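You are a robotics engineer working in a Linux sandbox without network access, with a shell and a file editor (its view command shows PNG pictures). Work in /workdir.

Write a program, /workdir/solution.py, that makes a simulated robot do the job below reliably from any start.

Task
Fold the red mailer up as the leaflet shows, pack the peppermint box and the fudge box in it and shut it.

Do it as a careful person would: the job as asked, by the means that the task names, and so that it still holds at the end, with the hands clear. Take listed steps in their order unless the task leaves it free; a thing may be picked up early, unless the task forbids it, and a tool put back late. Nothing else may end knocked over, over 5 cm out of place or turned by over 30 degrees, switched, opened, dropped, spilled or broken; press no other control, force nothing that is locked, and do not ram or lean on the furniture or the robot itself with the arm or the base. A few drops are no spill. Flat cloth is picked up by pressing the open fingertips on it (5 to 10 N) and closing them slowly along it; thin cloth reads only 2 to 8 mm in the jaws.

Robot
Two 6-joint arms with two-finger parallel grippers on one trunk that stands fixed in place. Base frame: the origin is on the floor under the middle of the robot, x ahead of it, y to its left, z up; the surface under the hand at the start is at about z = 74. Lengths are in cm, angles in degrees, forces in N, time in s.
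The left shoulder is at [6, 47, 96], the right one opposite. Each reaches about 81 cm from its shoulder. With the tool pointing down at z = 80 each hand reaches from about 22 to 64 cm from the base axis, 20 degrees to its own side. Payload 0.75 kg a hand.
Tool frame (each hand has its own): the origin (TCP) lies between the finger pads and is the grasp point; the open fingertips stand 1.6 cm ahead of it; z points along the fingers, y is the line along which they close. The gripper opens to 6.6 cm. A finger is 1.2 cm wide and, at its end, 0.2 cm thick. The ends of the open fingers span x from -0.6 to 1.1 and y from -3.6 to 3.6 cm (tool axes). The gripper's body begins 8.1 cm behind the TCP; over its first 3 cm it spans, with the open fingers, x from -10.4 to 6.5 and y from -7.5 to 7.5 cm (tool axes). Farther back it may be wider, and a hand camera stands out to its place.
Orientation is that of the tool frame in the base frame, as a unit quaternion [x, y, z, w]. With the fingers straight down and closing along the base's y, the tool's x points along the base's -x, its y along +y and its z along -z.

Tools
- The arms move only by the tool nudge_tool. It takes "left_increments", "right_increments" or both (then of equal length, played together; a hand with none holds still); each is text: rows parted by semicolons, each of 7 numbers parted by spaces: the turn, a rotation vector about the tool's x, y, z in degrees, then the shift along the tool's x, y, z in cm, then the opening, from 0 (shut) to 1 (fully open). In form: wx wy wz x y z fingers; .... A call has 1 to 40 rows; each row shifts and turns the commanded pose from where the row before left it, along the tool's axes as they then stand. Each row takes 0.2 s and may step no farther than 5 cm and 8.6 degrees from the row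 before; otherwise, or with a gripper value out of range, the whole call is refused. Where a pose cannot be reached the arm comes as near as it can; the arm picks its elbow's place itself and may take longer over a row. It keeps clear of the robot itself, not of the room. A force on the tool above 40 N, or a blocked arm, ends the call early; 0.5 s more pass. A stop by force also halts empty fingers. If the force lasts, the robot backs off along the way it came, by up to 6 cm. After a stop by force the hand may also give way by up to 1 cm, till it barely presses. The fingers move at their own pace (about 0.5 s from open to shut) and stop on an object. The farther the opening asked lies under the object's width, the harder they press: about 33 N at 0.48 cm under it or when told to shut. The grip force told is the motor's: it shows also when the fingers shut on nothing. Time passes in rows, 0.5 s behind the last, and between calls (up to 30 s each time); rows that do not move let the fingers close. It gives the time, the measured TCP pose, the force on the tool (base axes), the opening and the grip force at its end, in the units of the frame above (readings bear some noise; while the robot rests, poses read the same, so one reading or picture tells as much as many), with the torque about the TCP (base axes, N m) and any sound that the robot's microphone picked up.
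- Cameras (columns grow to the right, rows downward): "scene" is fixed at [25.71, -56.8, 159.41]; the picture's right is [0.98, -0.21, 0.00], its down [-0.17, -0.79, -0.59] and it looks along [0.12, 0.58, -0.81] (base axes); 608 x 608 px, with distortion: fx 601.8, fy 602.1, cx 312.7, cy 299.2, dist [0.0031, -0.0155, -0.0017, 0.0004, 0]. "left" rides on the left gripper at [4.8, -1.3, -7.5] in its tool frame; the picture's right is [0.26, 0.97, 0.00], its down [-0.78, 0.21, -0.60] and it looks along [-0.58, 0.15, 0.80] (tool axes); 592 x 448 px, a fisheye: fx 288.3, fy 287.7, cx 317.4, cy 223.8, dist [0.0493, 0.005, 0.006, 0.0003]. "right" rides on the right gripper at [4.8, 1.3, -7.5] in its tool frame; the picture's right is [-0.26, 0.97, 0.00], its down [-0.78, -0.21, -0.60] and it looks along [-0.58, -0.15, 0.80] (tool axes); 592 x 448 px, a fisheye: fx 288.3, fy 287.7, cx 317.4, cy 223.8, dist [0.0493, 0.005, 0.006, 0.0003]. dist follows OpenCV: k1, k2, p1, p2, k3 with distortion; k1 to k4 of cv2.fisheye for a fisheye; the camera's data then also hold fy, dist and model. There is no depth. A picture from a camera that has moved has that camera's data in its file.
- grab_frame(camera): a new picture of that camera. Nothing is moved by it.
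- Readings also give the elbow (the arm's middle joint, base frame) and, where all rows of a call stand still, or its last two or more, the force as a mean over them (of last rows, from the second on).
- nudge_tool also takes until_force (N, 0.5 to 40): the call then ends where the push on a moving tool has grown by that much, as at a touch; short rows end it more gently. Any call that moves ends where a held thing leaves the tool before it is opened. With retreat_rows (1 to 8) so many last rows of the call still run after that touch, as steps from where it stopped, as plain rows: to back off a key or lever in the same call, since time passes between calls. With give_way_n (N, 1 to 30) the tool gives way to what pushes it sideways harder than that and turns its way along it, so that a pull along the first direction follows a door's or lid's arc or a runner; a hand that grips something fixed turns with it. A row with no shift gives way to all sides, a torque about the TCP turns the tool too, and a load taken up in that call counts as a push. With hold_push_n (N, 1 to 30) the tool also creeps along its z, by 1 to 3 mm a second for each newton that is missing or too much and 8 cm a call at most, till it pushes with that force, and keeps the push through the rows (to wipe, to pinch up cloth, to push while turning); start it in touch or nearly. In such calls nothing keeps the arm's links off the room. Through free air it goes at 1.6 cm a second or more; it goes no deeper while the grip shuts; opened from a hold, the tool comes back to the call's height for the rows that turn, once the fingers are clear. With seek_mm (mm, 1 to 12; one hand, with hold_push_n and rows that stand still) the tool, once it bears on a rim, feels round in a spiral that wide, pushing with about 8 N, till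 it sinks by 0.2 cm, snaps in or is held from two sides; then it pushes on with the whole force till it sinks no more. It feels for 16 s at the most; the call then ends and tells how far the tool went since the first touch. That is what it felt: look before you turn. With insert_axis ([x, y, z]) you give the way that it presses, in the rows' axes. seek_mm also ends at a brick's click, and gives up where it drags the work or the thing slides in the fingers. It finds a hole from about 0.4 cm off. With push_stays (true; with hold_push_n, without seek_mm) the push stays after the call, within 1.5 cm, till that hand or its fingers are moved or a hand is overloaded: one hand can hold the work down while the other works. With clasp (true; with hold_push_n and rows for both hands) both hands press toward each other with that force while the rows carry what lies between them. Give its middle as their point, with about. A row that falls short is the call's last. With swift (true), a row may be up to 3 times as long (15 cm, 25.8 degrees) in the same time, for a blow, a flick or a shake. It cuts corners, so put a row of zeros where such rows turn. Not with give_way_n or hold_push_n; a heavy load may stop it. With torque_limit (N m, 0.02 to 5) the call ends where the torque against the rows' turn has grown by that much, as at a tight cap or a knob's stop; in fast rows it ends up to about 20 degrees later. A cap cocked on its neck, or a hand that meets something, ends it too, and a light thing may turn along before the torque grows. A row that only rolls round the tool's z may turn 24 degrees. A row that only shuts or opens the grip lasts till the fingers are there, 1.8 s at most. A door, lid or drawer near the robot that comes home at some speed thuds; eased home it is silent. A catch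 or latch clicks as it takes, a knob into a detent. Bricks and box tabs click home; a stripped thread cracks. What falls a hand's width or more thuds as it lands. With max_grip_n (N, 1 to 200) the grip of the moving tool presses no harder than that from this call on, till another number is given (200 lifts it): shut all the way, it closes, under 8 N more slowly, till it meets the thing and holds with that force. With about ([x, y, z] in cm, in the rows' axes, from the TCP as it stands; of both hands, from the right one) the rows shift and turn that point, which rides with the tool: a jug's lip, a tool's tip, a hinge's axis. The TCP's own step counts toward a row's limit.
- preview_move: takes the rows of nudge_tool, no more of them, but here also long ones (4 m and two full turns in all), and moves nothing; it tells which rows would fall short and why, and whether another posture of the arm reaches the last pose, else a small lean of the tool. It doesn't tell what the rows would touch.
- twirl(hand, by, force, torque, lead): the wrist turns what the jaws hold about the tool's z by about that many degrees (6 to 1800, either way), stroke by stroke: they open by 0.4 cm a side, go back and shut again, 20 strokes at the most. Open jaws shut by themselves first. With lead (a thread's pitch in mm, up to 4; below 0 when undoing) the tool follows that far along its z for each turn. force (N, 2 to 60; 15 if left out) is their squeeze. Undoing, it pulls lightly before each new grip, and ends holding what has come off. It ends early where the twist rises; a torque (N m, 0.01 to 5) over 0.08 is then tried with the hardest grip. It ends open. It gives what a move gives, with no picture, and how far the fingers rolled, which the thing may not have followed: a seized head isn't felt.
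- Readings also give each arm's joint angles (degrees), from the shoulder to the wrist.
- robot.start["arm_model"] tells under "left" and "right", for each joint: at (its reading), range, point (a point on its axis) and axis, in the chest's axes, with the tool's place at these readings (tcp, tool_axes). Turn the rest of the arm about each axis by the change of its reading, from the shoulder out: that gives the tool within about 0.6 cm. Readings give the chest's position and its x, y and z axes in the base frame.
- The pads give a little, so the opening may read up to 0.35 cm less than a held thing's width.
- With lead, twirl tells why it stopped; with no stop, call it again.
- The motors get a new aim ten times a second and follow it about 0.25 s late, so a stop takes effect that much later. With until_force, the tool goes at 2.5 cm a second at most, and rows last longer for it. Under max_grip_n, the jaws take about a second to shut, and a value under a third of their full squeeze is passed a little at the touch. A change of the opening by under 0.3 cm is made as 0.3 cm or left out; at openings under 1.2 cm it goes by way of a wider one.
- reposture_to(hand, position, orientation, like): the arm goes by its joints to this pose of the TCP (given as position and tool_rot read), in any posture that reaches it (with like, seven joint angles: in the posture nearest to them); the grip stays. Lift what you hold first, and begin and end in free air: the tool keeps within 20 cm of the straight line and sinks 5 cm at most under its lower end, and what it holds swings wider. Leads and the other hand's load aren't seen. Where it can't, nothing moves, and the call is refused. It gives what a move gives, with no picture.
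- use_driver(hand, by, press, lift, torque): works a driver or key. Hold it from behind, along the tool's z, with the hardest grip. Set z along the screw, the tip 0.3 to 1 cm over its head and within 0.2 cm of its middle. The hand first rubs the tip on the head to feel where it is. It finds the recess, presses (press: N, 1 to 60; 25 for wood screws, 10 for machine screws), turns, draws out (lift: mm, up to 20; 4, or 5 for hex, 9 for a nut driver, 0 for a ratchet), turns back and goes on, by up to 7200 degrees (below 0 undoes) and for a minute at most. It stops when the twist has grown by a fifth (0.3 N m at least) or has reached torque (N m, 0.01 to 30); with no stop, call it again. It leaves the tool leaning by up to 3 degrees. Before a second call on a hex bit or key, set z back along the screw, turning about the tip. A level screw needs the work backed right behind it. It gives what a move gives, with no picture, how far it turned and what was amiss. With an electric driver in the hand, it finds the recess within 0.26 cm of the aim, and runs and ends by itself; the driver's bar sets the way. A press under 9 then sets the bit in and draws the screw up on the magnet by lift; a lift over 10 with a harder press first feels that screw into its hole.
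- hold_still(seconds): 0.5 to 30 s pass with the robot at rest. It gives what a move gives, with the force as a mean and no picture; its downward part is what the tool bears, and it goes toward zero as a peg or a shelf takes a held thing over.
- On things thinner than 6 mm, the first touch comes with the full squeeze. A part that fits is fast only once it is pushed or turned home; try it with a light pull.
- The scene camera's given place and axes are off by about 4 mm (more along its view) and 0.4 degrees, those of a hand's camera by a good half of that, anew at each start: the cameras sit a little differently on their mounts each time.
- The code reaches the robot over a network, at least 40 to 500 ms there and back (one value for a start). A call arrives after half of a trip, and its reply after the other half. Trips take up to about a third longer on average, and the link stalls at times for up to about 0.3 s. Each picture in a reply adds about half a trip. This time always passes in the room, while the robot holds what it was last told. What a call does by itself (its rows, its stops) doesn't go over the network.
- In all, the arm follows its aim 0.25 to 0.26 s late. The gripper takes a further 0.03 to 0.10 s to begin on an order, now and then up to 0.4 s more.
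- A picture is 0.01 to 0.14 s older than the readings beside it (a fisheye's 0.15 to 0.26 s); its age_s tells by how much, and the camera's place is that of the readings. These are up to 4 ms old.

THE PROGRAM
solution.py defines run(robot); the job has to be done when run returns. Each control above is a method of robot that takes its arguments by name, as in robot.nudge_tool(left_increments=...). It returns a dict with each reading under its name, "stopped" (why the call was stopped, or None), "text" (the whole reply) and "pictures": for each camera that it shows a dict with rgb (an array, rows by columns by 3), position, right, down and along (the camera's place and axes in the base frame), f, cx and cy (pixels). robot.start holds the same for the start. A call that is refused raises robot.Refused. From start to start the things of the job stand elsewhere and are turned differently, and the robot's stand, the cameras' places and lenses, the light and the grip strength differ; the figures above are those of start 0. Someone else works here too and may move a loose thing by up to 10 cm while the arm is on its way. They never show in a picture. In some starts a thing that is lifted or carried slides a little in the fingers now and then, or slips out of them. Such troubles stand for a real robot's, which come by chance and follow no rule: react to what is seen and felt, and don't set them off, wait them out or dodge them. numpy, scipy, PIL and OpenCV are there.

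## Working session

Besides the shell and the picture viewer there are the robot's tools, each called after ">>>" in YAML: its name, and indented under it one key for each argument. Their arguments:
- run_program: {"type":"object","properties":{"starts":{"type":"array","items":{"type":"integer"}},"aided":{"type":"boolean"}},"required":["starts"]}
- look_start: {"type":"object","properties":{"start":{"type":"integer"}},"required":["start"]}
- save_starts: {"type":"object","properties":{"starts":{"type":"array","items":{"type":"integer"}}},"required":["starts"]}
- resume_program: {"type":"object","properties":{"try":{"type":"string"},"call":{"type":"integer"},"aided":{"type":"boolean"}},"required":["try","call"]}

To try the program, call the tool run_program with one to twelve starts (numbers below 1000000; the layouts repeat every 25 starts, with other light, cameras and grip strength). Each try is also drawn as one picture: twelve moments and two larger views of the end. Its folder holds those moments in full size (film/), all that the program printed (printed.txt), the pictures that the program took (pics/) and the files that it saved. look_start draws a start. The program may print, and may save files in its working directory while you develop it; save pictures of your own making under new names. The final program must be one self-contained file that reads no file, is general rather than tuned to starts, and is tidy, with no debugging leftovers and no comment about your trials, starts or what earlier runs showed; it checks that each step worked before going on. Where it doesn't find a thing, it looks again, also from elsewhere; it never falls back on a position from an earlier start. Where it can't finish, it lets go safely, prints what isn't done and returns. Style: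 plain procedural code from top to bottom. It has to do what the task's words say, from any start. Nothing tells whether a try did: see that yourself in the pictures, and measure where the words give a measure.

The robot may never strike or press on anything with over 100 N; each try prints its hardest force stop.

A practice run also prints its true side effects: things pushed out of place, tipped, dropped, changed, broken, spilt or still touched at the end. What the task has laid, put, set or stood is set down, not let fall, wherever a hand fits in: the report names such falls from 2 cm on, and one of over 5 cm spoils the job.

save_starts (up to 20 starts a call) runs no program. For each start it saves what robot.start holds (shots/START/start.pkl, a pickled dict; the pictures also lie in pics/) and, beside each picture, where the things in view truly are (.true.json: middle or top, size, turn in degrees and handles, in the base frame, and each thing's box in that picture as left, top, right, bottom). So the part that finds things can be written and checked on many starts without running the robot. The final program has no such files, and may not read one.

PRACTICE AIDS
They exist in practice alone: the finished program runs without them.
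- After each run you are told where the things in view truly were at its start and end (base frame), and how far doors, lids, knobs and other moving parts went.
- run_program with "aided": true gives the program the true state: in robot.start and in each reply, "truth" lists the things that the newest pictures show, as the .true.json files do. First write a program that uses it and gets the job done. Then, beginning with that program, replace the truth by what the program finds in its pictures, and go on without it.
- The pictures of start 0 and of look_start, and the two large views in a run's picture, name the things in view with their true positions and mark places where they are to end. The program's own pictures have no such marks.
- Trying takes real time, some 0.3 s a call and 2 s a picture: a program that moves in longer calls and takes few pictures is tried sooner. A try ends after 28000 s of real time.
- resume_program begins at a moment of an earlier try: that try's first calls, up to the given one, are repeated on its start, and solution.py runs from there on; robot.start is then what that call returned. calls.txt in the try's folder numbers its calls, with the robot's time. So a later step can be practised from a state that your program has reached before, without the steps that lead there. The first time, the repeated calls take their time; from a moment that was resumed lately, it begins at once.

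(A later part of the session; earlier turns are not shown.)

```bash
cd /workdir && cat src/a_kin.py src/b_move.py
```

```text
import cv2
import numpy as np
from scipy.ndimage import map_coordinates
from scipy.spatial.transform import Rotation as Rot

A = np.array
RAD = np.pi / 180
HANDS = ('left', 'right')
SIDE = {'left': 1, 'right': -1}
S = {}


class Trouble(Exception):
    """A step that could not be done."""


# ---------------------------------------------------------------- arm geometry
UPPER, FORE, WRIST, BEND = 30.594, 30.0, 19.95, np.arctan2(6, 30)
TIP, JAW = 1.6, 3.3


def unit(v):
    return A(v, float) / np.linalg.norm(v)


def rx(a):
    return A([[1, 0, 0], [0, np.cos(a), -np.sin(a)], [0, np.sin(a), np.cos(a)]])


def ry(a):
    return A([[np.cos(a), 0, np.sin(a)], [0, 1, 0], [-np.sin(a), 0, np.cos(a)]])


def rz(a):
    return A([[np.cos(a), -np.sin(a), 0], [np.sin(a), np.cos(a), 0], [0, 0, 1]])


def turn_of(R):
    return Rot.from_matrix(R).as_rotvec()


def turned(w):
    return Rot.from_rotvec(w).as_matrix()


def chain(hand, q):
    """TCP, tool axes, and a point and the axis of each joint."""
    s, shoulder = SIDE[hand], S['shoulder'][hand]
    R1 = rz(-s * q[0])
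    elbow = shoulder + UPPER * (R1 @ ry(q[1] + BEND))[:, 2]
    R3 = R1 @ ry(q[1] + q[2])
    wrist = elbow + FORE * R3[:, 2]
    R4 = R3 @ rz(-s * q[3])
    R = R4 @ ry(q[4]) @ rz(-s * q[5])
    points = A([shoulder, shoulder, elbow, wrist, wrist, wrist])
    axes = A([[0, 0, -s], R1[:, 1], R1[:, 1], -s * R3[:, 2], R4[:, 1], -s * R[:, 2]])
    return wrist + WRIST * R[:, 2], R, points, axes


def jacobian(hand, q, point):
    points, axes = chain(hand, q)[2:]
    return np.vstack([np.cross(axes, point - points).T, axes.T])


def joints_for(hand, p, R):
    """Joint angles for a TCP pose, elbow up and wrist bent forward."""
    s = SIDE[hand]
    w = p - WRIST * R[:, 2] - S['shoulder'][hand]
    d = np.linalg.norm(w)
    if d > UPPER + FORE - 0.2:
        raise Trouble('a place is out of reach of the %s hand' % hand)
    swing, slope = np.arctan2(w[1], w[0]), np.arctan2(np.hypot(w[0], w[1]), w[2])
    upper = slope - np.arccos((UPPER ** 2 + d * d - FORE ** 2) / (2 * UPPER * d))
    fore = slope + np.arccos((FORE ** 2 + d * d - UPPER ** 2) / (2 * FORE * d))
    W = (rz(swing) @ ry(fore)).T @ R
    return A([-s * swing, upper - BEND, fore - upper + BEND, -s * np.arctan2(W[1, 2], W[0, 2]),
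              np.arccos(np.clip(W[2, 2], -1, 1)), -s * np.arctan2(W[2, 1], -W[2, 0])])


# ---------------------------------------------------------------- moving
# A stance is (point between the fingertips, tool axes, opening, push) in the mailer's frame:
# origin under the middle of its floor, u toward the lid, v to the left, z up.
STIFFNESS = A([280, 430, 700, 90, 180, 50]) / RAD
LOWEST, HIGHEST = A([-170, -100, 5, -170, 7, -170]) * RAD, A([170, 68, 172, 170, 122, 170]) * RAD
LAG_UP = A([0.2, 0.7, 0.5, 0.2, 0.25, 0.2]) * RAD
LAG_DOWN = A([-0.2, -1.15, -0.55, -0.3, -0.28, -0.15]) * RAD


def read_pose(hand):
    r = S['reading']
    return A(r[hand + '_position'], float), Rot.from_quat(r[hand + '_tool_rot']).as_matrix()


def read_joints(hand):
    return joints_for(hand, *read_pose(hand))


def set_up(robot):
    start = robot.start
    S.update(robot=robot, reading=dict(start), origin=A([0., 0, 74]), axes=np.eye(3), shoulder={}, arm={},
             scene_shift=np.zeros(6), fold=dict.fromkeys(PANELS, 0))
    for hand in HANDS:
        S['shoulder'][hand] = A(start['arm_model'][hand]['point'][1]) + np.round(start['chest position'], 1)
        S['arm'][hand] = dict(offset=np.zeros(6), mount=np.zeros(6), up=LAG_UP.copy(), down=LAG_DOWN.copy(),
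                              opening=1.0)
    take_readings_as_aim()


def take_readings_as_aim():
    for hand in HANDS:
        S['arm'][hand].update(sent=read_pose(hand), aim=read_joints(hand), driven=read_joints(hand), way=np.zeros(6),
                              push=np.zeros(3))


def stance_of(hand, q):
    p, R = chain(hand, q + S['arm'][hand]['offset'])[:2]
    arm = S['arm'][hand]
    return S['axes'].T @ (p + TIP * R[:, 2] - S['origin']), S['axes'].T @ R, arm['opening'], arm['push']


def where(hand):
    return stance_of(hand, read_joints(hand))


def aimed(hand):
    return stance_of(hand, S['arm'][hand]['aim'])


def motor_angles(hand, p, R):
    R = S['axes'] @ R
    q = joints_for(hand, S['origin'] + S['axes'] @ p - TIP * R[:, 2], R) - S['arm'][hand]['offset']
    if np.any(q < LOWEST) or np.any(q > HIGHEST):
        raise Trouble('the %s arm cannot take a posture: %s' % (hand, np.round(q / RAD)))
    return q


def row_to(hand, q, opening, push):
    """The row that takes the joints to q, led by their friction and by the wanted push."""
    arm = S['arm'][hand]
    p, R = chain(hand, q)[:2]
    bend = jacobian(hand, q, p + TIP * R[:, 2])[:3].T @ (S['axes'] @ push) / STIFFNESS
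    arm['way'] = np.clip(arm['way'] + (q + bend - arm['driven']) / (0.06 * RAD), -1, 1)
    lead = arm['down'] + (arm['up'] - arm['down']) * (arm['way'] + 1) / 2
    p, R = chain(hand, q + lead + bend)[:2]
    p0, R0 = arm['sent']
    w, d = turn_of(R0.T @ R), R0.T @ (p - p0)
    w, d = w / max(1, np.linalg.norm(w) / (8.4 * RAD)), d / max(1, np.linalg.norm(d) / 4.9)
    arm.update(sent=(p0 + R0 @ d, R0 @ turned(w)), aim=q, driven=q + bend, opening=opening, push=push)
    return ' '.join('%.4f' % x for x in (*w / RAD, *d, opening))


def send(rows, **options):
    """Plays rows; False if the robot stopped short."""
    count = len(next(iter(rows.values())))
    for first in range(0, count, 40):
        reply = S['robot'].nudge_tool(**{hand + '_increments': ';'.join(rows[hand][first:first + 40])
                                         for hand in rows}, **options)
        S['reading'].update(reply)
        note_call(reply, rows)
        if reply['stopped'] or 'out of reach' in reply['text']:
            note('stop', reply['stopped'], [l for l in reply['text'].split('\n') if 'command' in l or 'reach' in l])
            take_readings_as_aim()
            return False
    return True


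def between(hand, a, b, t):
    """Joint angles part of the way from a to b: the wrist turns evenly while the fingertips go straight."""
    point = (1 - t) * stance_of(hand, a)[0] + t * stance_of(hand, b)[0]
    q = a + t * (b - a)
    for _ in range(3):
        tip = stance_of(hand, q)[0]
        q[:3] += np.linalg.solve(jacobian(hand, q, S['origin'] + S['axes'] @ tip)[:3, :3], S['axes'] @ (point - tip))
    return q


def move(step=2.5, squeeze=None, **paths):
    """Takes each named hand through its stances; paths of equal length run in step."""
    paths = {hand: [aimed(hand)] + (path if isinstance(path, list) else [path]) for hand, path in paths.items()}
    angles = {hand: [S['arm'][hand]['aim']] + [motor_angles(hand, *st[:2]) for st in path[1:]]
              for hand, path in paths.items()}
    rows = {hand: [] for hand in paths}
    for leg in range(1, max(len(path) for path in paths.values())):
        ends = {hand: (min(leg, len(path)) - 1, min(leg, len(path) - 1)) for hand, path in paths.items()}
        n = int(np.ceil(max(max(np.linalg.norm(paths[hand][j][0] - paths[hand][i][0]) / step, 0.5,
                                np.linalg.norm(angles[hand][j] - angles[hand][i]) / (5.5 * RAD))
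                            for hand, (i, j) in ends.items()) - 1e-6))
        for hand, (i, j) in ends.items():
            a, b = paths[hand][i], paths[hand][j]
            for t in np.arange(1, n + 1) / n:
                q = between(hand, angles[hand][i], angles[hand][j], t)
                rows[hand].append(row_to(hand, q, a[2] + t * (b[2] - a[2]), a[3] + t * (b[3] - a[3])))
    return send(rows, **({} if squeeze is None else {'max_grip_n': squeeze}))


def resync(*hands):
    """In free air: makes the robot's commanded pose the measured one, in case it has drifted from the sum of the rows."""
    for hand in hands:
        p, R = read_pose(hand)
        S['reading'].update(S['robot'].reposture_to(hand=hand, position=list(p), like=S['reading'][hand + '_joint angles'],
                                                    orientation=list(Rot.from_matrix(R).as_quat())))
        S['arm'][hand]['sent'] = read_pose(hand)


def settle(*hands, within=0.08, tries=3):
    """In free air: relearns each joint's lag and closes what is left of the way."""
    for attempt in range(tries + 1):
        rows = {}
        for hand in hands:
            arm, q = S['arm'][hand], read_joints(hand)
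            miss = arm['aim'] - q
            lag = joints_for(hand, *arm['sent']) - q
            arm['up'] = np.where(arm['way'] > 0.99, arm['up'] + np.clip(lag - arm['up'], -0.01, 0.01) * 0.8, arm['up'])
            arm['down'] = np.where(arm['way'] < -0.99, arm['down'] + np.clip(lag - arm['down'], -0.01, 0.01) * 0.8,
                                   arm['down'])
            if np.linalg.norm(where(hand)[0] - aimed(hand)[0]) > within and attempt < tries:
                arm['way'] = np.where(np.abs(miss) > 0.04 * RAD, np.sign(miss), arm['way'] * 0.9)
                rows[hand] = [row_to(hand, arm['aim'], arm['opening'], arm['push'])]
        if not rows:
            return
        send(rows)


def tool(z, y):
    """Tool axes with the fingers along z, closing as nearly along y as can be."""
    z = unit(z)
    y = unit(A(y) - z * (A(y) @ z))
    return np.stack([np.cross(y, z), y, z], 1)


def stance(point, R, opening=0.0, finger=0, push=(0, 0, 0)):
    """The stance that has the tip of one finger (+1, -1 along the tool's y; 0: between them) at point."""
    return A(point, float) - finger * JAW * opening * R[:, 1], R, opening, A(push, float)


def pressing(hand, push):
    """The stance that stays where the hand is and pushes."""
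    return (*where(hand)[:3], A(push, float))


def wait(seconds):
    S['reading'].update(S['robot'].hold_still(seconds=seconds))
```

```bash
cd /workdir && cat src/c_see.py src/d_survey.py src/e_hold.py
```

```text
# ---------------------------------------------------------------- the mailer's shape
CARD = 0.3
FLOOR, WALL, EAR, SIDE_WALL, WING = 5.65, 6.31, 9.49, 9.82, 8.7


def both_halves(points):
    return points + [(u, -v) for u, v in points[::-1]]


def panel_table():
    """For each panel of the flat blank: its parent, a point of its crease, its outward direction, its outline."""
    table = {'floor': (None, (FLOOR, 0), (-1, 0), both_halves([(-FLOOR, SIDE_WALL), (FLOOR, SIDE_WALL)])),
             'front': ('floor', (-FLOOR, 0), (-1, 0), both_halves([(-11.97, 9.7), (-FLOOR, 9.7)])),
             'back': ('floor', (FLOOR, 0), (1, 0), both_halves([(FLOOR, 9.7), (11.96, 9.7)])),
             'lid': ('back', (11.96, 0), (1, 0), both_halves([(11.96, 8.9), (23, 8.9)])),
             'flap': ('lid', (23, 0), (1, 0),
                      both_halves([(23, 8.36), (26.75, 8.35), (27.56, 7.99), (28.48, 7.18), (28.8, 6.37)]))}
    ear = [(5.95, EAR), (5.95, 14.4), (6.3, 14.87), (10.17, 14.87), (11.57, 12.45), (11.76, 9.81), (11.76, EAR)]
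    wing = [(12.1, WING), (12.34, 9.82), (12.95, 11), (13.94, 12.2), (16.82, 14.25), (20.44, 14.23), (22.41, WING)]
    for hand, s in SIDE.items():
        for name, parent, crease, outline in (
                ('front ear', 'front', EAR, [(-u, v) for u, v in ear]), ('back ear', 'back', EAR, ear),
                ('wing', 'lid', WING, wing),
                ('outer', 'floor', SIDE_WALL, [(-5.84, SIDE_WALL), (-5.81, 16.13), (5.81, 16.13), (5.84, SIDE_WALL)]),
                ('top', hand + ' outer', 16.13, [(-5.42, 16.13), (-5.4, 16.8), (5.4, 16.8), (5.42, 16.13)]),
                ('inner', hand + ' top', 16.8, [(-5.38, 16.8), (-5.12, 23.07), (5.12, 23.07), (5.38, 16.8)])):
            table[hand + ' ' + name] = parent, (0, s * crease), (0, s), [(u, s * v) for u, v in outline]
    return table


def rim_of(outline):
    """Points round a panel's two faces, and the rim's direction at each."""
    points, ways = [], []
    for a, b in zip(A(outline), np.roll(outline, -1, 0)):
        n = int(np.linalg.norm(b - a) / 0.5) + 1
        points += [a + (b - a) * i / n for i in range(n)]
        ways += [unit(b - a) * (0 < i < n and n > 2) for i in range(n)]
    return (A([[*p, z] for z in (0, CARD) for p in points]), A([[*w, 0] for z in (0, CARD) for w in ways]))


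PANELS = panel_table()
RIMS = {name: rim_of(PANELS[name][3]) for name in PANELS}


def panel_frames(fold):
    """Turn and shift of each panel from its place in the flat blank, for crease angles in degrees."""
    frames = {None: (np.eye(3), np.zeros(3))}
    for name, (parent, crease, outward, _) in PANELS.items():
        R0, t0 = frames[parent]
        R, pivot = turned(A([outward[1], -outward[0], 0]) * fold.get(name, 0) * RAD), A([*crease, CARD / 2])
        frames[name] = R0 @ R, t0 + R0 @ (pivot - R @ pivot)
    return frames


def on_panel(name, point, **changed):
    """Where a point of the flat blank is, with the creases as known or as changed."""
    R, t = panel_frames({**S['fold'], **changed})[name]
    return R @ A(point, float) + t


def rim_points(fold):
    frames = panel_frames(fold)
    return (np.vstack([points @ frames[name][0].T + frames[name][1] for name, (points, _) in RIMS.items()]),
            np.vstack([ways @ frames[name][0].T for name, (_, ways) in RIMS.items()]))


def place_mailer(x, y, angle):
    S['origin'], S['axes'] = A([x, y, S['origin'][2]]), rz(angle)


def mailer_place():
    return A([*S['origin'][:2], np.arctan2(S['axes'][1, 0], S['axes'][0, 0])])


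# ---------------------------------------------------------------- seeing
def pixels(cam, q):
    """Picture places of points given in the camera's axes."""
    d = cam['dist']
    if cam['model'] == 'fisheye':
        r = np.hypot(q[..., 0], q[..., 1]) + 1e-9
        a = np.arctan2(r, q[..., 2])
        b = np.minimum(a, 1.5) ** 2
        k = a * (1 + b * (d[0] + b * (d[1] + b * (d[2] + b * d[3])))) / r
        x, y = q[..., 0] * k, q[..., 1] * k
    else:
        x, y = q[..., 0] / q[..., 2], q[..., 1] / q[..., 2]
        r2 = np.minimum(x * x + y * y, 2)
        k = 1 + d[0] * r2 + d[1] * r2 ** 2 + d[4] * r2 ** 3
        x, y = x * k + 2 * d[2] * x * y + d[3] * (r2 + 2 * x * x), y * k + d[2] * (r2 + 2 * y * y) + 2 * d[3] * x * y
    return np.stack([cam['f'] * x + cam['cx'], cam['fy'] * y + cam['cy']], -1)


def camera_pose(view):
    """Where the camera truly was, in the base frame, by the calibration so far."""
    p = A(view['position'], float)
    R = Rot.from_matrix(np.stack([view['right'], view['down'], view['along']], 1)).as_matrix()
    if view['name'] == 'scene':
        shift = S['scene_shift']
        return p + shift[:3], turned(shift[3:]) @ R
    arm = S['arm'][view['name']]
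    p0, R0 = chain(view['name'], view['q'])[:2]
    p1, R1 = chain(view['name'], view['q'] + arm['offset'])[:2]
    p, R = p1 + R1 @ R0.T @ (p - p0), R1 @ R0.T @ R
    return p + R @ arm['mount'][:3], R @ turned(arm['mount'][3:])


def camera_at_mailer(view):
    p, R = camera_pose(view)
    return S['axes'].T @ (p - S['origin']), S['axes'].T @ R


def prepared(picture, name):
    """The picture with maps of what is red and of what is too light to be the robot."""
    view = dict(picture, name=name, q=None if name == 'scene' else read_joints(name))
    rgb = view['rgb'].astype(np.float32)
    view['red'] = cv2.GaussianBlur((rgb[..., 0] - np.maximum(rgb[..., 1], 0.9 * rgb[..., 2])) / (rgb[..., 0] + 25),
                                   (0, 0), 0.7)
    grey, card = rgb.mean(2), view['red'] > 0.35
    view['light'] = (grey > 0.75 * (np.median(grey[card]) if card.any() else 70)).astype(np.float32)
    view['votes'] = np.where(view['red'] > 0.33, 1, -view['light'] * (view['red'] < 0.25))
    return view


def look(*names):
    wait(0.5)
    views = []
    for name in names:
        reply = S['robot'].grab_frame(camera=name)
        note_picture(reply)
        views.append(prepared(reply['pictures'][name], name))
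    return views


def sample(image, uv):
    return map_coordinates(image, [uv[..., 1], uv[..., 0]], order=1, mode='constant', cval=np.nan)


def find_blank(views):
    """Slides the flat blank's shape over a plan of what is red; returns how well it fits."""
    cell = 0.5
    X, Y = np.meshgrid(np.arange(-10, 90, cell), np.arange(-60, 60, cell), indexing='ij')
    table = np.stack([X, Y, np.full(X.shape, S['origin'][2] + CARD)], -1)
    votes = np.zeros(X.shape, np.float32)
    for view in views:
        p, R = camera_pose(view)
        q = (table - p) @ R
        votes += (q[..., 2] > 1) * np.nan_to_num(sample(view['votes'], pixels(view, q)))
    votes = np.clip(votes, -1, 1)
    best = (-np.inf,)
    for angle in np.arange(-180, 180, 3) * RAD:
        shape = np.zeros((133, 133), np.float32)
        for panel in PANELS.values():
            cv2.fillPoly(shape, [np.round((panel[3] @ rz(angle)[:2, :2].T)[:, ::-1] / cell + 66).astype(np.int32)], 1)
        shape = 2 * shape - cv2.dilate(shape, np.ones((9, 9)))
        score = cv2.matchTemplate(votes, shape, cv2.TM_CCORR) / np.abs(shape).sum()
        i, j = np.unravel_index(score.argmax(), score.shape)
        best = max(best, (score[i, j], X[i + 66, 0], Y[0, j + 66], angle))
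    place_mailer(*best[1:])
    return best[0]


def drawn(view, uv):
    """The mailer's shape in the picture, from the picture places of its rim points."""
    mask, first = np.zeros(view['red'].shape, np.uint8), 0
    for points, _ in RIMS.values():
        under, over = np.round(uv[first:first + len(points)] * 16).astype(np.int32).reshape(2, -1, 2)
        first += len(points)
        for shape in ([under], [over], [under, over]):
            cv2.fillPoly(mask, shape, 1, shift=4)
    return mask.astype(np.float32)


def red_edges(view, p, R, reach):
    """Rim points that stand against the background, where red ends near each, and the edge's normal."""
    points, ways = rim_points(S['fold'])
    uv = pixels(view, (points - p) @ R)
    mask = drawn(view, uv)
    along = pixels(view, (points + 0.05 * ways - p) @ R) - uv
    n = along[:, ::-1] * [1, -1] / (np.linalg.norm(along, axis=1)[:, None] + 1e-9)
    n *= np.sign(sample(mask, uv - 2 * n) - sample(mask, uv + 2 * n))[:, None]
    n = np.nan_to_num(n)
    chosen = np.flatnonzero((sample(mask, uv + 1.5 * n) < 0.3) & (sample(mask, uv + 5 * n) < 0.1)
                            & (sample(mask, uv - 4 * n) > 0.9))
    uv, n = uv[chosen], n[chosen]
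    s = np.arange(-reach - 3, reach + 3.01, 0.5)
    lines = uv[:, None] + s[None, :, None] * n[:, None]
    red, light = sample(view['red'], lines), np.nan_to_num(sample(view['light'], lines))
    drop = np.nan_to_num(red[:, :-8] - red[:, 8:]) * (light[:, 8:] > 0.5) * (np.nan_to_num(red[:, :-8]) > 0.3)
    i, j = np.arange(len(uv)), np.argmax(drop * (1 - 0.3 * np.abs(s[4:-4]) / (reach + 3)), 1)
    near = red[i[:, None], np.clip(j[:, None] + np.arange(-1, 10), 0, len(s) - 1)]
    share = np.clip((near - near[:, -1:]) / (near[:, :1] - near[:, -1:] + 1e-9), 0, 1)
    offset = s[j + 4] - 2.75 + 0.5 * share.sum(1)
    found = (drop[i, j] > 0.2) & np.isfinite(offset)
    return chosen[found], (uv + np.nan_to_num(offset)[:, None] * n)[found], n[found]


def edge_misses(view, p, R, points):
    chosen, uv, n = view['edges']
    return ((pixels(view, (points[chosen] - p) @ R) - uv) * n).sum(1)


def robust_fit(misses, x, spread, scale, rounds=4):
    """Gauss-Newton on misses(x), blind to misses far over scale, with x held near 0 by its spread."""
    prior = np.diag(1 / A(spread) ** 2)
    for _ in range(rounds):
        r = misses(x)
        J = np.stack([(misses(x + 1e-5 * e) - r) / 1e-5 for e in np.eye(len(x))], 1)
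        w = 1 / (1 + (r / scale) ** 2) / scale ** 2
        x = x - np.linalg.solve(J.T @ (J * w[:, None]) + prior, J.T @ (w * r) + prior @ x)
    return x


def match_blank(view):
    """Fits the camera's pose to the flat blank and keeps the edges that agree; False if too few do."""
    p, R = camera_at_mailer(view)
    points, x = rim_points(S['fold'])[0], np.zeros(6)

    def misses(x):
        return edge_misses(view, p + x[:3], turned(x[3:]) @ R, points)
    for reach in (36, 30, 20, 12, 8, 5, 3, 3):
        view['edges'] = red_edges(view, p + x[:3], turned(x[3:]) @ R, reach)
        if len(view['edges'][0]) < 30:
            return False
        x = robust_fit(misses, x, [1.5, 1.5, 1, 0.06, 0.06, 0.06], reach / 4)
    close = np.abs(misses(x)) < 0.8
    view['edges'] = [column[close] for column in view['edges']]
    return close.sum() >= 70 and close.mean() > 0.7


def calibrate(groups):
    """Fits joint offsets, camera mounts and the blank's place in each group of views."""
    places, points = A([place for place, views in groups]), rim_points(S['fold'])[0]

    def misses(x):
        for i, hand in enumerate(HANDS):
            S['arm'][hand].update(offset=x[12 * i:12 * i + 6], mount=x[12 * i + 6:12 * i + 12])
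        S['scene_shift'] = x[24:30]
        result = []
        for place, (_, views) in zip(places + x[30:].reshape(-1, 3), groups):
            place_mailer(*place)
            result += [edge_misses(view, *camera_at_mailer(view), points) for view in views]
        return np.concatenate(result)
    arm = [0.7 * RAD] * 3 + [2 * RAD] * 3 + [0.2] * 3 + [0.2 * RAD] * 3
    spread = arm + arm + [0.6] * 3 + [0.4 * RAD] * 3 + [5, 5, 0.2] * len(groups)
    x = np.zeros(len(spread))
    for scale in (20, 5, 1.5):
        x = robust_fit(misses, x, A(spread) / 4, scale, rounds=2)
    return np.median(np.abs(misses(x)))


def overlap(views, fold):
    """How much red, less background, the mailer's shape covers with these crease angles."""
    points, score = rim_points(fold)[0], 0
    for view in views:
        p, R = camera_at_mailer(view)
        score += (drawn(view, pixels(view, (points - p) @ R)) * view['votes']).sum()
    return score


def scan(views, name, angles):
    """Sets a crease to the angle that suits the pictures best."""
    S['fold'][name] = max(angles, key=lambda angle: overlap(views, {**S['fold'], name: angle}))


def fit_mailer(views, creases=(), reaches=(24, 16, 10, 6, 4, 3)):
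    """Fits the mailer's place and the named creases to the pictures; returns the share of edges that agree."""
    place, fold = mailer_place(), dict(S['fold'])
    cameras = [camera_pose(view) for view in views]

    def misses(x):
        place_mailer(*(place + x[:3]))
        S['fold'].update({name: fold[name] + change / RAD for name, change in zip(creases, x[3:])})
        points = rim_points(S['fold'])[0] @ S['axes'].T + S['origin']
        return np.concatenate([edge_misses(view, *camera, points) for view, camera in zip(views, cameras)])
    x = np.zeros(3 + len(creases))
    for reach in reaches:
        for view in views:
            view['edges'] = red_edges(view, *camera_at_mailer(view), reach)
        x = robust_fit(misses, x, [0.4, 0.4, 0.03] + [0.06] * len(creases), max(reach / 4, 1.2), rounds=3)
        close = np.abs(misses(x)) < 2
    return close.sum() / (len(close) + 10)


# ---------------------------------------------------------------- finding the mailer
def leaning(hand, lean, swing=0, roll=0):
    """Tool axes leaning in from the hand's own side, swung forward about z and rolled about the fingers."""
    s = SIDE[hand]
    return rz(s * swing * RAD) @ rx(-s * lean * RAD) @ np.diag([-1., 1, -1]) @ rz(-s * roll * RAD)


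def survey():
    views = [prepared(picture, name) for name, picture in S['robot'].start['pictures'].items()]
    note('find', find_blank(views), mailer_place())
    views = []
    for u, v, z, lean, swing, roll in ((0, 13, 22, 15, 0, 0), (6, 12, 12, 25, 25, 40), (-2, 14, 9, 20, -10, 90),
                                       (2, 18, 8, 45, -25, 30), (9, 16, 10, 20, 0, -25), (0, 10, 11, 15, 60, 0),
                                       (1, 14, 14, 40, -30, 80)):
        centre = S['axes'] @ [u, 0, 0]
        move(**{hand: stance(S['axes'].T @ (centre + [0, SIDE[hand] * v, z]), S['axes'].T @ leaning(hand, lean, swing, roll), 1)
                for hand in HANDS}, step=3.5)
        settle(*HANDS, tries=0)
        views += [view for view in look(*HANDS) if match_blank(view)]
    views += [view for view in look('scene') if match_blank(view)]
    keep('survey', views)
    note('calibrated', [len(v['edges'][0]) for v in views], calibrate([(mailer_place(), views)]), mailer_place() / [1, 1, RAD], [S['arm'][h]['offset'] / RAD for h in HANDS])


# ---------------------------------------------------------------- holding and dragging the mailer
UP = A([0., 0, 1])


def shifted(st, by, push=(0, 0, 0), opening=None):
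    return st[0] + by, st[1], st[2] if opening is None else opening, A(push, float)


def press_down(force, **stances):
    """Sets shut fingertips down on their points from above and keeps them pressed there."""
    move(**{hand: shifted(st, 1.2 * UP) for hand, st in stances.items()})
    move(step=0.3, **{hand: shifted(st, 0.45 * UP) for hand, st in stances.items()})
    move(step=0.1, **{hand: shifted(st, -0.1 * UP) for hand, st in stances.items()})
    return move(step=0.05, **{hand: pressing(hand, -force * UP) for hand in stances})


def lift_off(*hands, by=3):
    move(step=0.5, **{hand: [shifted(where(hand), 0 * UP), shifted(where(hand), UP)] for hand in hands})
    move(**{hand: shifted(aimed(hand), (by - 1) * UP) for hand in hands})


def drag(goal, u, v):
    """Slides the mailer to a place (x, y, angle) under two fingertips that start at u on its middle line."""
    place = mailer_place()
    press_down(7, **{hand: stance([u, SIDE[hand] * v, CARD + 0.05], S['axes'].T @ leaning(hand, 25))
                     for hand in HANDS})
    paths = {}
    for hand in HANDS:
        p, R, opening, push = aimed(hand)
        paths[hand] = []
        for x, y, angle in np.linspace(place, goal, 6)[1:]:
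            there = A([x, y, S['origin'][2]]) + rz(angle) @ p
            paths[hand].append((S['axes'].T @ (there - S['origin']), R, opening, push))
    move(step=0.8, **paths)
    lift_off(*HANDS)
    place_mailer(*goal)


def locate(u=0, creases=()):
    """Looks at the mailer from both sides and fits its place."""
    move(**{hand: stance([u, SIDE[hand] * 13, 14], S['axes'].T @ leaning(hand, 20), 1) for hand in HANDS})
    resync(*HANDS)
    views = look(*HANDS)
    agree = fit_mailer(views, creases)
    belief('located %.2f' % agree); state('   ', [])
    keep('locate', views)
    return agree


def bring_to(goal, u, v, creases=()):
    for attempt in range(3):
        miss = np.abs(mailer_place() - goal)
        if np.all(miss < [0.8, 1.2, 2.5 * RAD]):
            return
        drag(goal, u, v)
        locate(u, creases)
```

```bash
cd /workdir && cat src/f_fold.py src/dev.py exp.py mk.sh lg.sh off.py
```

```text
# ---------------------------------------------------------------- folding
def other(hand):
    return HANDS[1 - HANDS.index(hand)]


def riding(name, st, **changed):
    """A stance given on the flat blank, carried along with a panel."""
    R, t = panel_frames({**S['fold'], **changed})[name]
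    return R @ st[0] + t, R @ st[1], st[2], R @ st[3]


def back_off(hand, by, opening=0.8):
    """Opens the fingers and draws them back along their length."""
    move(squeeze=200, **{hand: shifted(aimed(hand), 0, opening=opening)})
    move(step=1.2, **{hand: shifted(aimed(hand), -by * aimed(hand)[1][:, 2])})


def hold_down(hand, u, v, lean):
    st = stance([u, v, CARD + 0.1], leaning(hand, lean, 0, 90))
    move(**{hand: shifted(st, 8 * UP)})
    press_down(8, **{hand: st})


def hold_side(hand):
    """Holds the blank down by a flat side wall, with two spread fingertips so that it cannot turn."""
    st = stance([-0.5, SIDE[hand] * 17.5, CARD + 0.05], leaning(hand, 28, 0, 90), 1)
    move(**{hand: shifted(st, 8 * UP + [0, SIDE[hand] * 2, 0])})
    press_down(12, **{hand: st})


def lift_edge(hand, u, v, radius, R, angle=48):
    """Lifts a flat panel: one fingertip, set on the table, closes onto the cut edge and carries it up."""
    outward = A([0., SIDE[hand], 0])
    finger = np.sign(R[:, 1] @ outward)
    outside = stance(A([u, 0, 0]) + (v + 0.5) * outward, R, 1, finger)
    for attempt in range(3):
        move(**{hand: [shifted(outside, 8 * UP), shifted(outside, 1.5 * UP)]})
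        settle(hand, tries=1)
        move(step=0.3, **{hand: shifted(outside, 0.6 * UP)})
        move(step=0.1, **{hand: shifted(outside, -0.2 * UP)})
        state('down', [hand])
        move(squeeze=15, **{hand: shifted(aimed(hand), 0, opening=0)})
        state('closed', [hand])
        start, opening = where(hand)[0], max(S['reading'][hand + '_width'] / (2 * JAW) - 0.2, 0.1)
        arc = []
        for a in np.linspace(0, angle, 13)[1:] * RAD:
            ray = np.cos(a) * outward + np.sin(a) * UP
            arc.append((start + radius * (ray - outward), R, opening, -8 * ray))
        S['arm'][hand]['opening'] = opening
        move(step=0.16, squeeze=7, **{hand: arc[:7]})
        state('arc', [hand])
        held = S['reading'][hand + '_width'] > 2 * JAW * opening + 0.3
        if held:
            move(step=0.16, **{hand: arc[7:]})
            state('arc', [hand])
        move(squeeze=200, **{hand: shifted(aimed(hand), 0, opening=1)})
        move(step=1, **{hand: shifted(aimed(hand), (radius / 2) * outward)})
        if held:
            return
    raise Trouble('an edge of the blank would not lift')


def fold_back_ear(hand):
    s, ear = SIDE[hand], hand + ' back ear'
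    hold_down(other(hand), 8.3, -s * 3, 22)
    lift_edge(hand, 8.3, 14.87, 5.38, leaning(hand, 7))

    def at(angle, r=3.9, opening=0.6):
        point = on_panel(ear, (8.3, s * (EAR + r), 0), **{ear: angle})
        return stance(point, leaning(hand, np.interp(angle, [50, 130], [45, 25])), opening, s)
    move(**{hand: [at(22, 8), at(7, 7)]})
    move(step=0.6, **{hand: [at(9, 5), at(18, 4.2)]})
    for a, b in ((30, 120), (120, 174)):
        move(step=0.6, **{hand: [at(angle) for angle in np.linspace(a, b, 9)]})
        look('scene'); state('pushed')
    wait(4)
    move(step=0.8, **{hand: [at(angle) for angle in np.linspace(174, 75, 10)]})
    move(**{hand: shifted(aimed(hand), -9 * aimed(hand)[1][:, 2])})
    lift_off(other(hand), by=12)
    S['fold'][ear] = 90
    look('scene'); state('let go')


def ear_grip(hand, angle, lean):
    """The stance that pinches a folded back ear with the back wall at an angle."""
    ear = hand + ' back ear'
    point = on_panel(ear, (8.7, SIDE[hand] * (EAR + 2.7), CARD / 2), back=angle, floor=0, **{ear: 90})
    return stance(point, ry(-lean * RAD) @ leaning(hand, 0))


def raise_back(hand):
    helper = other(hand)
    hold_down(helper, -4.5, SIDE[helper] * 3, 30)
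    first = ear_grip(hand, 0, -30)
    move(**{hand: shifted(first, 5 * UP, opening=0.8)})
    move(step=1.2, **{hand: shifted(first, 0, opening=0.8)})
    move(**{hand: first})
    state('pinched')

    def swing(start, end):
        move(step=0.5, **{hand: [ear_grip(hand, angle, angle - 30) for angle in np.linspace(start, end, 19)]})
    swing(0, 85)
    look('scene'); state('raised')
    wait(15)
    swing(85, 46)
    look('scene'); state('back down')
    lift_off(helper, by=12)
    move(**{helper: shifted(front_approach(helper, 42, 7), 0, opening=1)})
    swing(46, -2)
    views = look(helper)
    tip = max(np.arange(26, 58), key=lambda angle: overlap(views, {**S['fold'], 'floor': angle, 'back': angle}))
    S['fold'].update({'floor': tip, 'back': tip})
    look('scene'); state('tipped %d' % tip)


def carried(st, place):
    """A stance as it will be when the mailer has been taken to another place."""
    R = S['axes'].T @ rz(place[2])
    return S['axes'].T @ (A([*place[:2], S['origin'][2]]) - S['origin']) + R @ st[0], R @ st[1], st[2], R @ st[3]


def front_grip(hand, tip, angle):
    """The stance that pinches the front wall from its top edge."""
    s = SIDE[hand]
    R = tool([np.cos(4 * RAD), -s * np.sin(4 * RAD), 0], [0, 0, s])
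    return riding('front', stance((-9.4, s * 1.4, CARD / 2), R), floor=tip, front=angle)


def front_approach(hand, tip, short):
    """The open hand short of the tipped, unfolded front wall, steep enough to clear the robot's platform."""
    point = on_panel('front', (-9.4 - short, SIDE[hand] * 1.4, CARD / 2), floor=tip, front=0)
    return stance(point, front_grip(hand, 63, 0)[1], 0.75)


def raise_front(hand):
    helper, tip = other(hand), S['fold']['floor']
    move(step=1.2, **{hand: [front_approach(hand, tip, 4), front_approach(hand, tip, 0)]})
    move(**{hand: shifted(aimed(hand), 0, opening=0)})
    look('scene'); state('pinched')
    back_off(helper, 0)
    move(**{helper: [shifted(aimed(helper), 6 * UP), shifted(aimed(helper), [0, SIDE[helper] * 16, 9])]})
    resync(helper)

    def carry(*keys):
        move(step=0.6, **{hand: [carried(front_grip(hand, key[0], key[1]), key[2:])
                                 for a, b in zip(keys, keys[1:]) for key in np.linspace(a, b, 6)[1:]]})
        place_mailer(*keys[-1][2:])
    near = (30.5, SIDE[hand] * 5, SIDE[hand] * 8 * RAD)
    carry((tip - 4, 67 - tip, *mailer_place()), (25, 58, 32, *near[1:]), (8, 95, *near), (2, 125, *near))
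    look('scene'); state('front up')
    carry((2, 125, *near), (1, 147, *near))
    look('scene'); state('pressed')
    wait(30)
    look('scene'); state('pressed')
    carry((1, 147, *near), (2, 105, *near), (2, 100, 39, 0, 0), (0, 88, 39, 0, 0))
    look('scene'); state('upright')
    back_off(hand, 7)
    S['fold'].update({'floor': 0, 'front': 86, 'back': 33})


def fold_front_ear(hand):
    """One finger of the open gripper sweeps the ear round; closing then presses it against the wall."""
    s = SIDE[hand]
    R = leaning(hand, 28, 0, 90)
    path = [stance((u, s * v, 2.8), R, 0.75, -s) for u, v in
            ((-8.6, 12.6), (-6.3, 12.6), (-3.6, 12.2), (-2, 10.2), (-1.9, 8), (-2.6, 6.3))]
    pinch = stance((-5.45, s * 6.3, 2.8), R)
    move(**{hand: [shifted(path[0], [0, s * 5, 9]), shifted(path[0], [0, s * 2, 4])]})
    move(step=1, **{hand: path[0]})
    move(step=0.6, **{hand: path[1:]})
    look('scene'); state('swept')
    move(step=0.4, squeeze=10, **{hand: pinch})
    wait(3)
    look('scene'); state('pinched')
    move(step=0.6, squeeze=200, **{hand: path[:2:-1]})
    move(**{hand: shifted(aimed(hand), [0, s * 4, 8])})
    S['fold'][hand + ' front ear'] = 90
    look('scene'); state('let go')


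def on_side(hand, outer, bend, reach, u=-0.8):
    """A point on the outer face of an inner wall, for angles of the outer wall and of each of the two top creases."""
    return on_panel(hand + ' inner', (u, SIDE[hand] * (16.8 + reach), 0),
                    **{hand + ' outer': outer, hand + ' top': bend, hand + ' inner': bend})


def start_side(hand, u=-2):
    """Goes under a side wall while the mailer is tipped, and bends the wall up until it stays standing."""
    s = SIDE[hand]

    def at(outer, bend, reach, lean):
        return stance(on_side(hand, outer, bend, reach, u), leaning(hand, lean), 0.6, s)
    under = stance([u, s * 22, 0.6], leaning(hand, 45), 0.6, s)
    move(**{hand: [shifted(under, [0, s * 4, 7]), shifted(under, [0, s * 3.5, 0.5])]})
    helper, hinge = other(hand), A([0, -s * SIDE_WALL, 0])
    grip, roll = aimed(helper), rx(s * 5 * RAD)
    move(step=0.3, **{helper: (hinge + roll @ (grip[0] - hinge) + 0.2 * UP, roll @ grip[1], *grip[2:])})
    settle(hand, tries=1)
    move(step=0.6, **{hand: [shifted(under, [0, s * 2, 0]), under]})
    look('scene'); state('under')
    keys = [(8, 4, 4.6, 45), (20, 5, 4.5, 45), (35, 7, 4.4, 45), (55, 8, 4.4, 40), (75, 9, 4.4, 30), (88, 16, 4.4, 20)]
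    move(step=0.6, **{hand: at(*keys[0])})
    move(step=0.3, **{helper: grip})
    look('scene'); state('set down')
    for part in (keys[1:3], keys[3:5], keys[5:]):
        move(step=0.6, **{hand: [at(*key) for key in part]})
        look('scene'); state('pushed')
    wait(3)
    move(step=1, **{hand: [at(*key) for key in keys[:1:-1]]})
    move(**{hand: shifted(aimed(hand), [0, s * 4, 7])})
    S['fold'].update({hand + ' outer': 48, hand + ' top': 5, hand + ' inner': 3})
    look('scene'); state('let go')


def right_back_wall(hand):
    """Pinches a back ear and turns the back wall upright by it."""
    angle = S['fold']['back']
    first = ear_grip(hand, angle, angle - 53)
    move(**{hand: shifted(first, -7 * first[1][:, 2], opening=0.8)})
    move(step=1.2, **{hand: shifted(first, 0, opening=0.8)})
    move(**{hand: first})
    look('scene'); state('ear pinched')
    move(step=0.5, **{hand: [ear_grip(hand, a, a - 53) for a in np.linspace(angle, 91, 11)]})
    S['fold']['back'] = 90
    look('scene'); state('back upright')


def lock_side(hand, u=-0.3):
    """Rolls the inner wall over the ears with one finger, then squeezes the double wall until its tabs catch."""
    s = SIDE[hand]
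    R = ry(-30 * RAD) @ leaning(hand, 0)

    def at(outer, bend, reach=4.3):
        return stance(on_side(hand, outer, bend, reach, u), R, 1, -s)
    first = at(45, 5)
    move(**{hand: [shifted(first, [0, s * 2, 7]), shifted(first, [0, s * 1.5, 0])]})
    for key in ((60, 7), (75, 9), (88, 12), (90, 25), (90, 38), (90, 50), (90, 62), (90, 73)):
        move(step=0.6, **{hand: at(*key)})
        look('scene'); state('rolled')
    pinch = stance([u, s * 9.49, 2.6], R)
    move(step=0.5, squeeze=20, **{hand: shifted(pinch, 0, opening=0.5)})
    look('scene'); state('half')
    move(step=0.5, **{hand: pinch})
    look('scene'); state('pinched')
    move(squeeze=200, **{hand: pinch})
    look('scene'); state('pinched')
    move(**{hand: shifted(pinch, 0, opening=0.8)})
    look('scene'); state('opened')
import os, pickle, glob, time
SH={'red mailer front wall':'F','red mailer back wall':'B','red mailer lid':'L','red mailer tuck flap':'T'}
for s_,a_ in(('left','l'),('right','r')):
    for n_,b_ in (('front ear','fe'),('back ear','be'),('outer wall','o'),('wall top','t'),('inner wall','i'),('lid wing','w')): SH[f'red mailer {s_} {n_}']=a_+b_
np.set_printoptions(precision=2,suppress=True,linewidth=200)
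def note(*a):
    with open('log.txt','a') as f: print(*a,file=f)
def note_picture(reply):
    if 'truth' in reply: S['reading']['truth']=reply['truth']
def state(tag,hands=HANDS):
    s=''
    for t in sorted(S['reading'].get('truth',[]),key=lambda t:SH.get(t['name'],'')):
        if t['name']=='red mailer':
            p=S['axes'].T@(A(t['centre'])-S['origin']); s=f"M({p[0]:.1f},{p[1]:.1f},{p[2]:.1f},y{t['yaw']+90-mailer_place()[2]/RAD:.0f},t{t['tilt']:.0f}) "+s
        elif t['name'] in SH and abs(t['now'])>0.9: s+=f"{SH[t['name']]}={t['now']:.0f} "
    for h in hands:
        p=where(h)[0]; e=p-aimed(h)[0]; f=S['axes'].T@A(S['reading'][h+'_wrist_force'])
        s+=f"|{h[0]} {p[0]:.1f},{p[1]:.1f},{p[2]:.1f} e{e[0]:.1f},{e[1]:.1f},{e[2]:.1f} f{np.linalg.norm(f):.0f} "
        if S['arm'][h]['opening']<0.05 and S['reading'][h+'_width']>0.05 or abs(S['arm'][h]['opening']*6.6-S['reading'][h+'_width'])>.2: s+=f"w{S['reading'][h+'_width']:.2f} "
    note(tag,s)
class Counter:
    def __init__(self,robot,n): self.r=robot; self.n=n; self.start=robot.start; self.Refused=robot.Refused
    def __getattr__(self,k):
        def f(**kw):
            self.n+=1; return getattr(self.r,k)(**kw)
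        return f
def stages(robot,steps):
    first=0
    if robot.start['clock']>0:
        t0=robot.start['clock']; me=os.getcwd().split('_')[-1]; best=None
        for f in sorted(glob.glob('/workdir/runs/*_%s/ck_*.pkl'%me))[::-1]:
            dt=abs(float(f.split('ck_')[1][:-4])-t0)
            if dt>4: continue
            c=pickle.load(open(f,'rb')); dp=sum(np.linalg.norm(A(c['S']['reading'][h+'_position'])-robot.start[h+'_position']) for h in HANDS)
            if dp<2 and (best is None or dp+0.2*dt<best[0]-1e-6): best=(dp+0.2*dt,f,c)
        if best is None: raise SystemExit('no checkpoint')
        d=best[2]; note('from',best[1][14:],'%.2f'%best[0]); d['S']['reading'].update({k:v for k,v in robot.start.items() if k!='pictures'})
        S.update(d['S']); S['robot']=Counter(robot,d['n']); first=[s.__name__ for s in steps].index(d['name'])+1
    else: set_up(Counter(robot,0))
    for s in steps[first:]:
        try: s()
        except Trouble as e: note('TROUBLE',e); return
        S['reading'].update(S['robot'].hold_still(seconds=0.5)); S['reading'].pop('pictures',None)
        pickle.dump(dict(S={k:v for k,v in S.items() if k!='robot'},n=S['robot'].n,name=s.__name__),open('ck_%.1f.pkl'%S['reading']['clock'],'wb'))
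        state('== %s done, call %d, t=%.0f'%(s.__name__,S['robot'].n,S['reading']['clock']))

MY={'front':'F','back':'B','lid':'L','flap':'T'}
for s_,a_ in(('left','l'),('right','r')):
    for n_,b_ in (('front ear','fe'),('back ear','be'),('outer','o'),('top','t'),('inner','i'),('wing','w')): MY[f'{s_} {n_}']=a_+b_
def belief(tag):
    note(tag,'place',mailer_place()/[1,1,RAD],' '.join(f'{MY[k]}={v:.0f}' for k,v in S['fold'].items() if abs(v)>0.9))
def true_fold():
    inv={v:k for k,v in MY.items()}
    return {inv[SH[t['name']]]:t['now'] for t in S['reading'].get('truth',[]) if t['name'] in SH}
def overlay(view,name=None):
    im=np.ascontiguousarray(view['rgb'][...,::-1]); p,R=camera_at_mailer(view)
    for q in pixels(view,(rim_points(S['fold'])[0]-p)@R):
        if np.all(np.abs(q)<2000): cv2.circle(im,(int(round(q[0])),int(round(q[1]))),0,(0,255,255),-1)
    for q in (view['edges'][1] if 'edges' in view else []): cv2.circle(im,(int(round(q[0])),int(round(q[1]))),1,(255,80,0),-1)
    if name: cv2.imwrite(name,im)
    return im
def keep(tag,views):
    pickle.dump(dict(S={k:v for k,v in S.items() if k!='robot'},views=[{k:v for k,v in w.items() if k not in('red','light','votes')} for w in views]),open('v_%s_%.0f.pkl'%(tag.replace(' ','_'),S['reading']['clock']),'wb'))
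STD=set(['clock','stopped','text','pictures','truth','chest position','chest axes'])
def note_call(reply,rows):
    odd={k:v for k,v in reply.items() if k not in STD and not any(k.startswith(h+'_') or k.startswith(h+' joints allow') for h in HANDS)}
    with open('calls_log.txt','a') as f:
        print(S['robot'].n,'%.0f'%reply['clock'],{h[0]:len(r) for h,r in rows.items()},*[np.round((joints_for(h,*S['arm'][h]['sent'])-read_joints(h))/RAD,1) for h in HANDS],odd or '',file=f)
    if odd: note('ODD',S['robot'].n,odd)
def first_drag():
    x,y,a=mailer_place()
    bring_to(A([31.2,-4,-2*RAD]),8.5,12.3)
def ear1(): fold_back_ear('left')
def ear2(): fold_back_ear('right')
def back1():
    locate(2,['left back ear','right back ear'])
    raise_back('right')
def front1(): raise_front('left')
def back2():
    move(**{h:shifted(aimed(h),3*UP,opening=1) for h in HANDS})
    locate(-2,['back','front','left back ear','right back ear'])
    right_back_wall('left')
def ear3(): fold_front_ear('right')
def side1(): start_side('right')
def lock1(): lock_side('right')
def run(robot): stages(robot,[survey,first_drag,ear1,ear2,back1,front1,back2,ear3,side1,lock1])
#!/bin/bash
cd /workdir; cat src/[a-z]_*.py src/dev.py $1 > solution.py; python3 -c "import solution"
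#!/bin/bash
cd /workdir; n=$(ls runs | tail -1 | cut -c1-3); for d in runs/${n}_*; do echo "# $d"; cat $d/log.txt; done
import pickle,glob,json
from solution import *
import solution
def load(path):
    d=pickle.load(open(glob.glob(path)[0],'rb')); S.clear(); S.update(d['S']); vs=[]
    for v in d['views']:
        S['reading']=d['S']['reading']; w=prepared(v,'scene'); w.update(name=v['name'],q=v['q']); vs.append(w)
    return vs
def true_place(n):
    T={t['name']:t for t in json.load(open(f'/workdir/shots/{n}/pics/000_scene.true.json'))['things']}
    c=A(T['red mailer']['centre'][:2]); P=[];Q=[]
    inv={v:k for k,v in MY.items()}
    for k,t in T.items():
        if 'handles' in t and 'flap' not in k:
            nm=inv[SH[k]]; s=SIDE[nm.split()[0]]
            Q.append((0,s*22.23) if 'inner' in nm else (18.63,s*13.3) if 'wing' in nm else (8.28 if 'back' in nm else -8.28,s*13.94)); P.append(t['handles'][0][:2])
    P=A(P)-c;Q=A(Q); a=np.arctan2((Q[:,0]*P[:,1]-Q[:,1]*P[:,0]).sum(),(P*Q).sum())
    return A([*c,a])

# ---- gripper clearance checker (tool axes, origin at the mid tip)
def _box(x0,x1,y0,y1,d0,d1,h=0.7):
    g=np.stack(np.meshgrid(*[np.linspace(a,b,int(abs(b-a)/h)+2) for a,b in((x0,x1),(y0,y1),(-d0,-d1))]),-1).reshape(-1,3)
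    return g
def grip_points(o):
    P=[];N=[]
    for f in(1,-1):
        for d in np.arange(0,9.7,0.25):
            w=min(0.5+0.315*d,2.85);t=min(0.2+0.4*d,2.4)
            for x in np.linspace(-w,w,int(2*w/0.3)+2):
                for y in np.linspace(0,t,int(t/0.3)+2): P.append((x,f*(JAW*o+y),-d));N.append('f%+d'%f)
    for n,b in(('rail',(-3,3,-7.5,7.5,9.7,12.7)),('body',(-3,3,-4,4,12.7,22)),('cam',(3,6.5,-3,3,9,12.5)),('big',(-10.4,-3,-2.5,2.5,10,15))):
        g=_box(*b);P+=list(g);N+=[n]*len(g)
    return A(P),A(N)
_GP={}
def clear(hand,st,lim=0.8,**changed):
    o=round(st[2],2)
    if o not in _GP:_GP[o]=grip_points(o)
    L,N=_GP[o];P=L@st[1].T+st[0];out=[]
    fr=panel_frames({**S['fold'],**changed})
    for name in PANELS:
        R,t=fr[name];Q=(P-t)@R;dz=np.abs(Q[:,2]-.15)-.15;i=np.flatnonzero(dz<lim)
        if not len(i):continue
        poly=A(PANELS[name][3]);a=poly;b=np.roll(poly,-1,0);e=b-a;q=Q[i,:2][:,None]-a
        tt=np.clip((q*e).sum(-1)/(e*e).sum(-1),0,1);de=np.linalg.norm(q-tt[...,None]*e,axis=-1).min(1)
        cr=e[:,0]*q[...,1]-e[:,1]*q[...,0];ins=(cr>=0).all(1)|(cr<=0).all(1)
        d=np.where(ins,dz[i],np.hypot(de,np.maximum(dz[i],0)))
        if d.min()<lim:
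            j=i[d<max(d.min(),0)+0.03];k=j[np.argmin(L[j,2])]
            out.append('%s %.1f(%s d%.1f)'%(MY.get(name,name),d.min(),N[k],-L[k,2]))
    k=P[:,2].argmin()
    if P[k,2]<lim:out.append('table %.1f(%s d%.1f)'%(P[k,2],N[k],-L[k,2]))
    B=P@S['axes'].T+S['origin'];m=np.maximum(B[:,0]-17,B[:,2]-83)
    if m.min()<2:out.append('platform %.1f(%s)'%(m.min(),N[m.argmin()]))
    try:
        R=S['axes']@st[1];q=np.round(joints_for(hand,S['origin']+S['axes']@st[0]-TIP*R[:,2],R)/RAD).astype(int)
        bad=np.any(q*RAD<LOWEST)or np.any(q*RAD>HIGHEST)
        out.append('q'+str(q.tolist())+(' BAD' if bad else ''))
    except Trouble: out.append('UNREACHABLE')
    return '; '.join(out)
def pts(st):
    o=round(st[2],2)
    if o not in _GP:_GP[o]=grip_points(o)
    return _GP[o][0][::5]@st[1].T+st[0]
def apart(a,b):
    from scipy.spatial import cKDTree
    return cKDTree(pts(a)).query(pts(b))[0].min()
def margin(hand,st,skip=1.5,body=2.3,fold=None,stride=3):
    """least clearance of all but the tip; also joint check"""
    o=round(st[2],2)
    if o not in _GP:_GP[o]=grip_points(o)
    L,N=_GP[o];L=L[::stride];L=L[L[:,2]<-skip];P=L@st[1].T+st[0]
    best=min((P[:,2]-np.where(L[:,2]<-8.9,body,0)).min(),3)
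    B=P@S['axes'].T+S['origin'];best=min(best,np.maximum(B[:,0]-17,B[:,2]-83).min()-1)
    fr=panel_frames({**S['fold'],**(fold or {})})
    for name in PANELS:
        R,t=fr[name];Q=(P-t)@R;dz=np.abs(Q[:,2]-.15)-.15;i=np.flatnonzero(dz<best)
        if not len(i):continue
        poly=A(PANELS[name][3]);a=poly;b=np.roll(poly,-1,0);e=b-a;q=Q[i,:2][:,None]-a
        tt=np.clip((q*e).sum(-1)/(e*e).sum(-1),0,1);de=np.linalg.norm(q-tt[...,None]*e,axis=-1).min(1)
        cr=e[:,0]*q[...,1]-e[:,1]*q[...,0];ins=(cr>=0).all(1)|(cr<=0).all(1)
        best=min(best,np.where(ins,dz[i],np.hypot(de,np.maximum(dz[i],0))).min())
    return best
def joints(hand,st):
    try:
        R=S['axes']@st[1];q=joints_for(hand,S['origin']+S['axes']@st[0]-TIP*R[:,2],R)
    except Trouble: return None
    if np.any(q<LOWEST+.1)or np.any(q>HIGHEST-.05) or q[4]<15*RAD: return None
    return np.round(q/RAD).astype(int)
```

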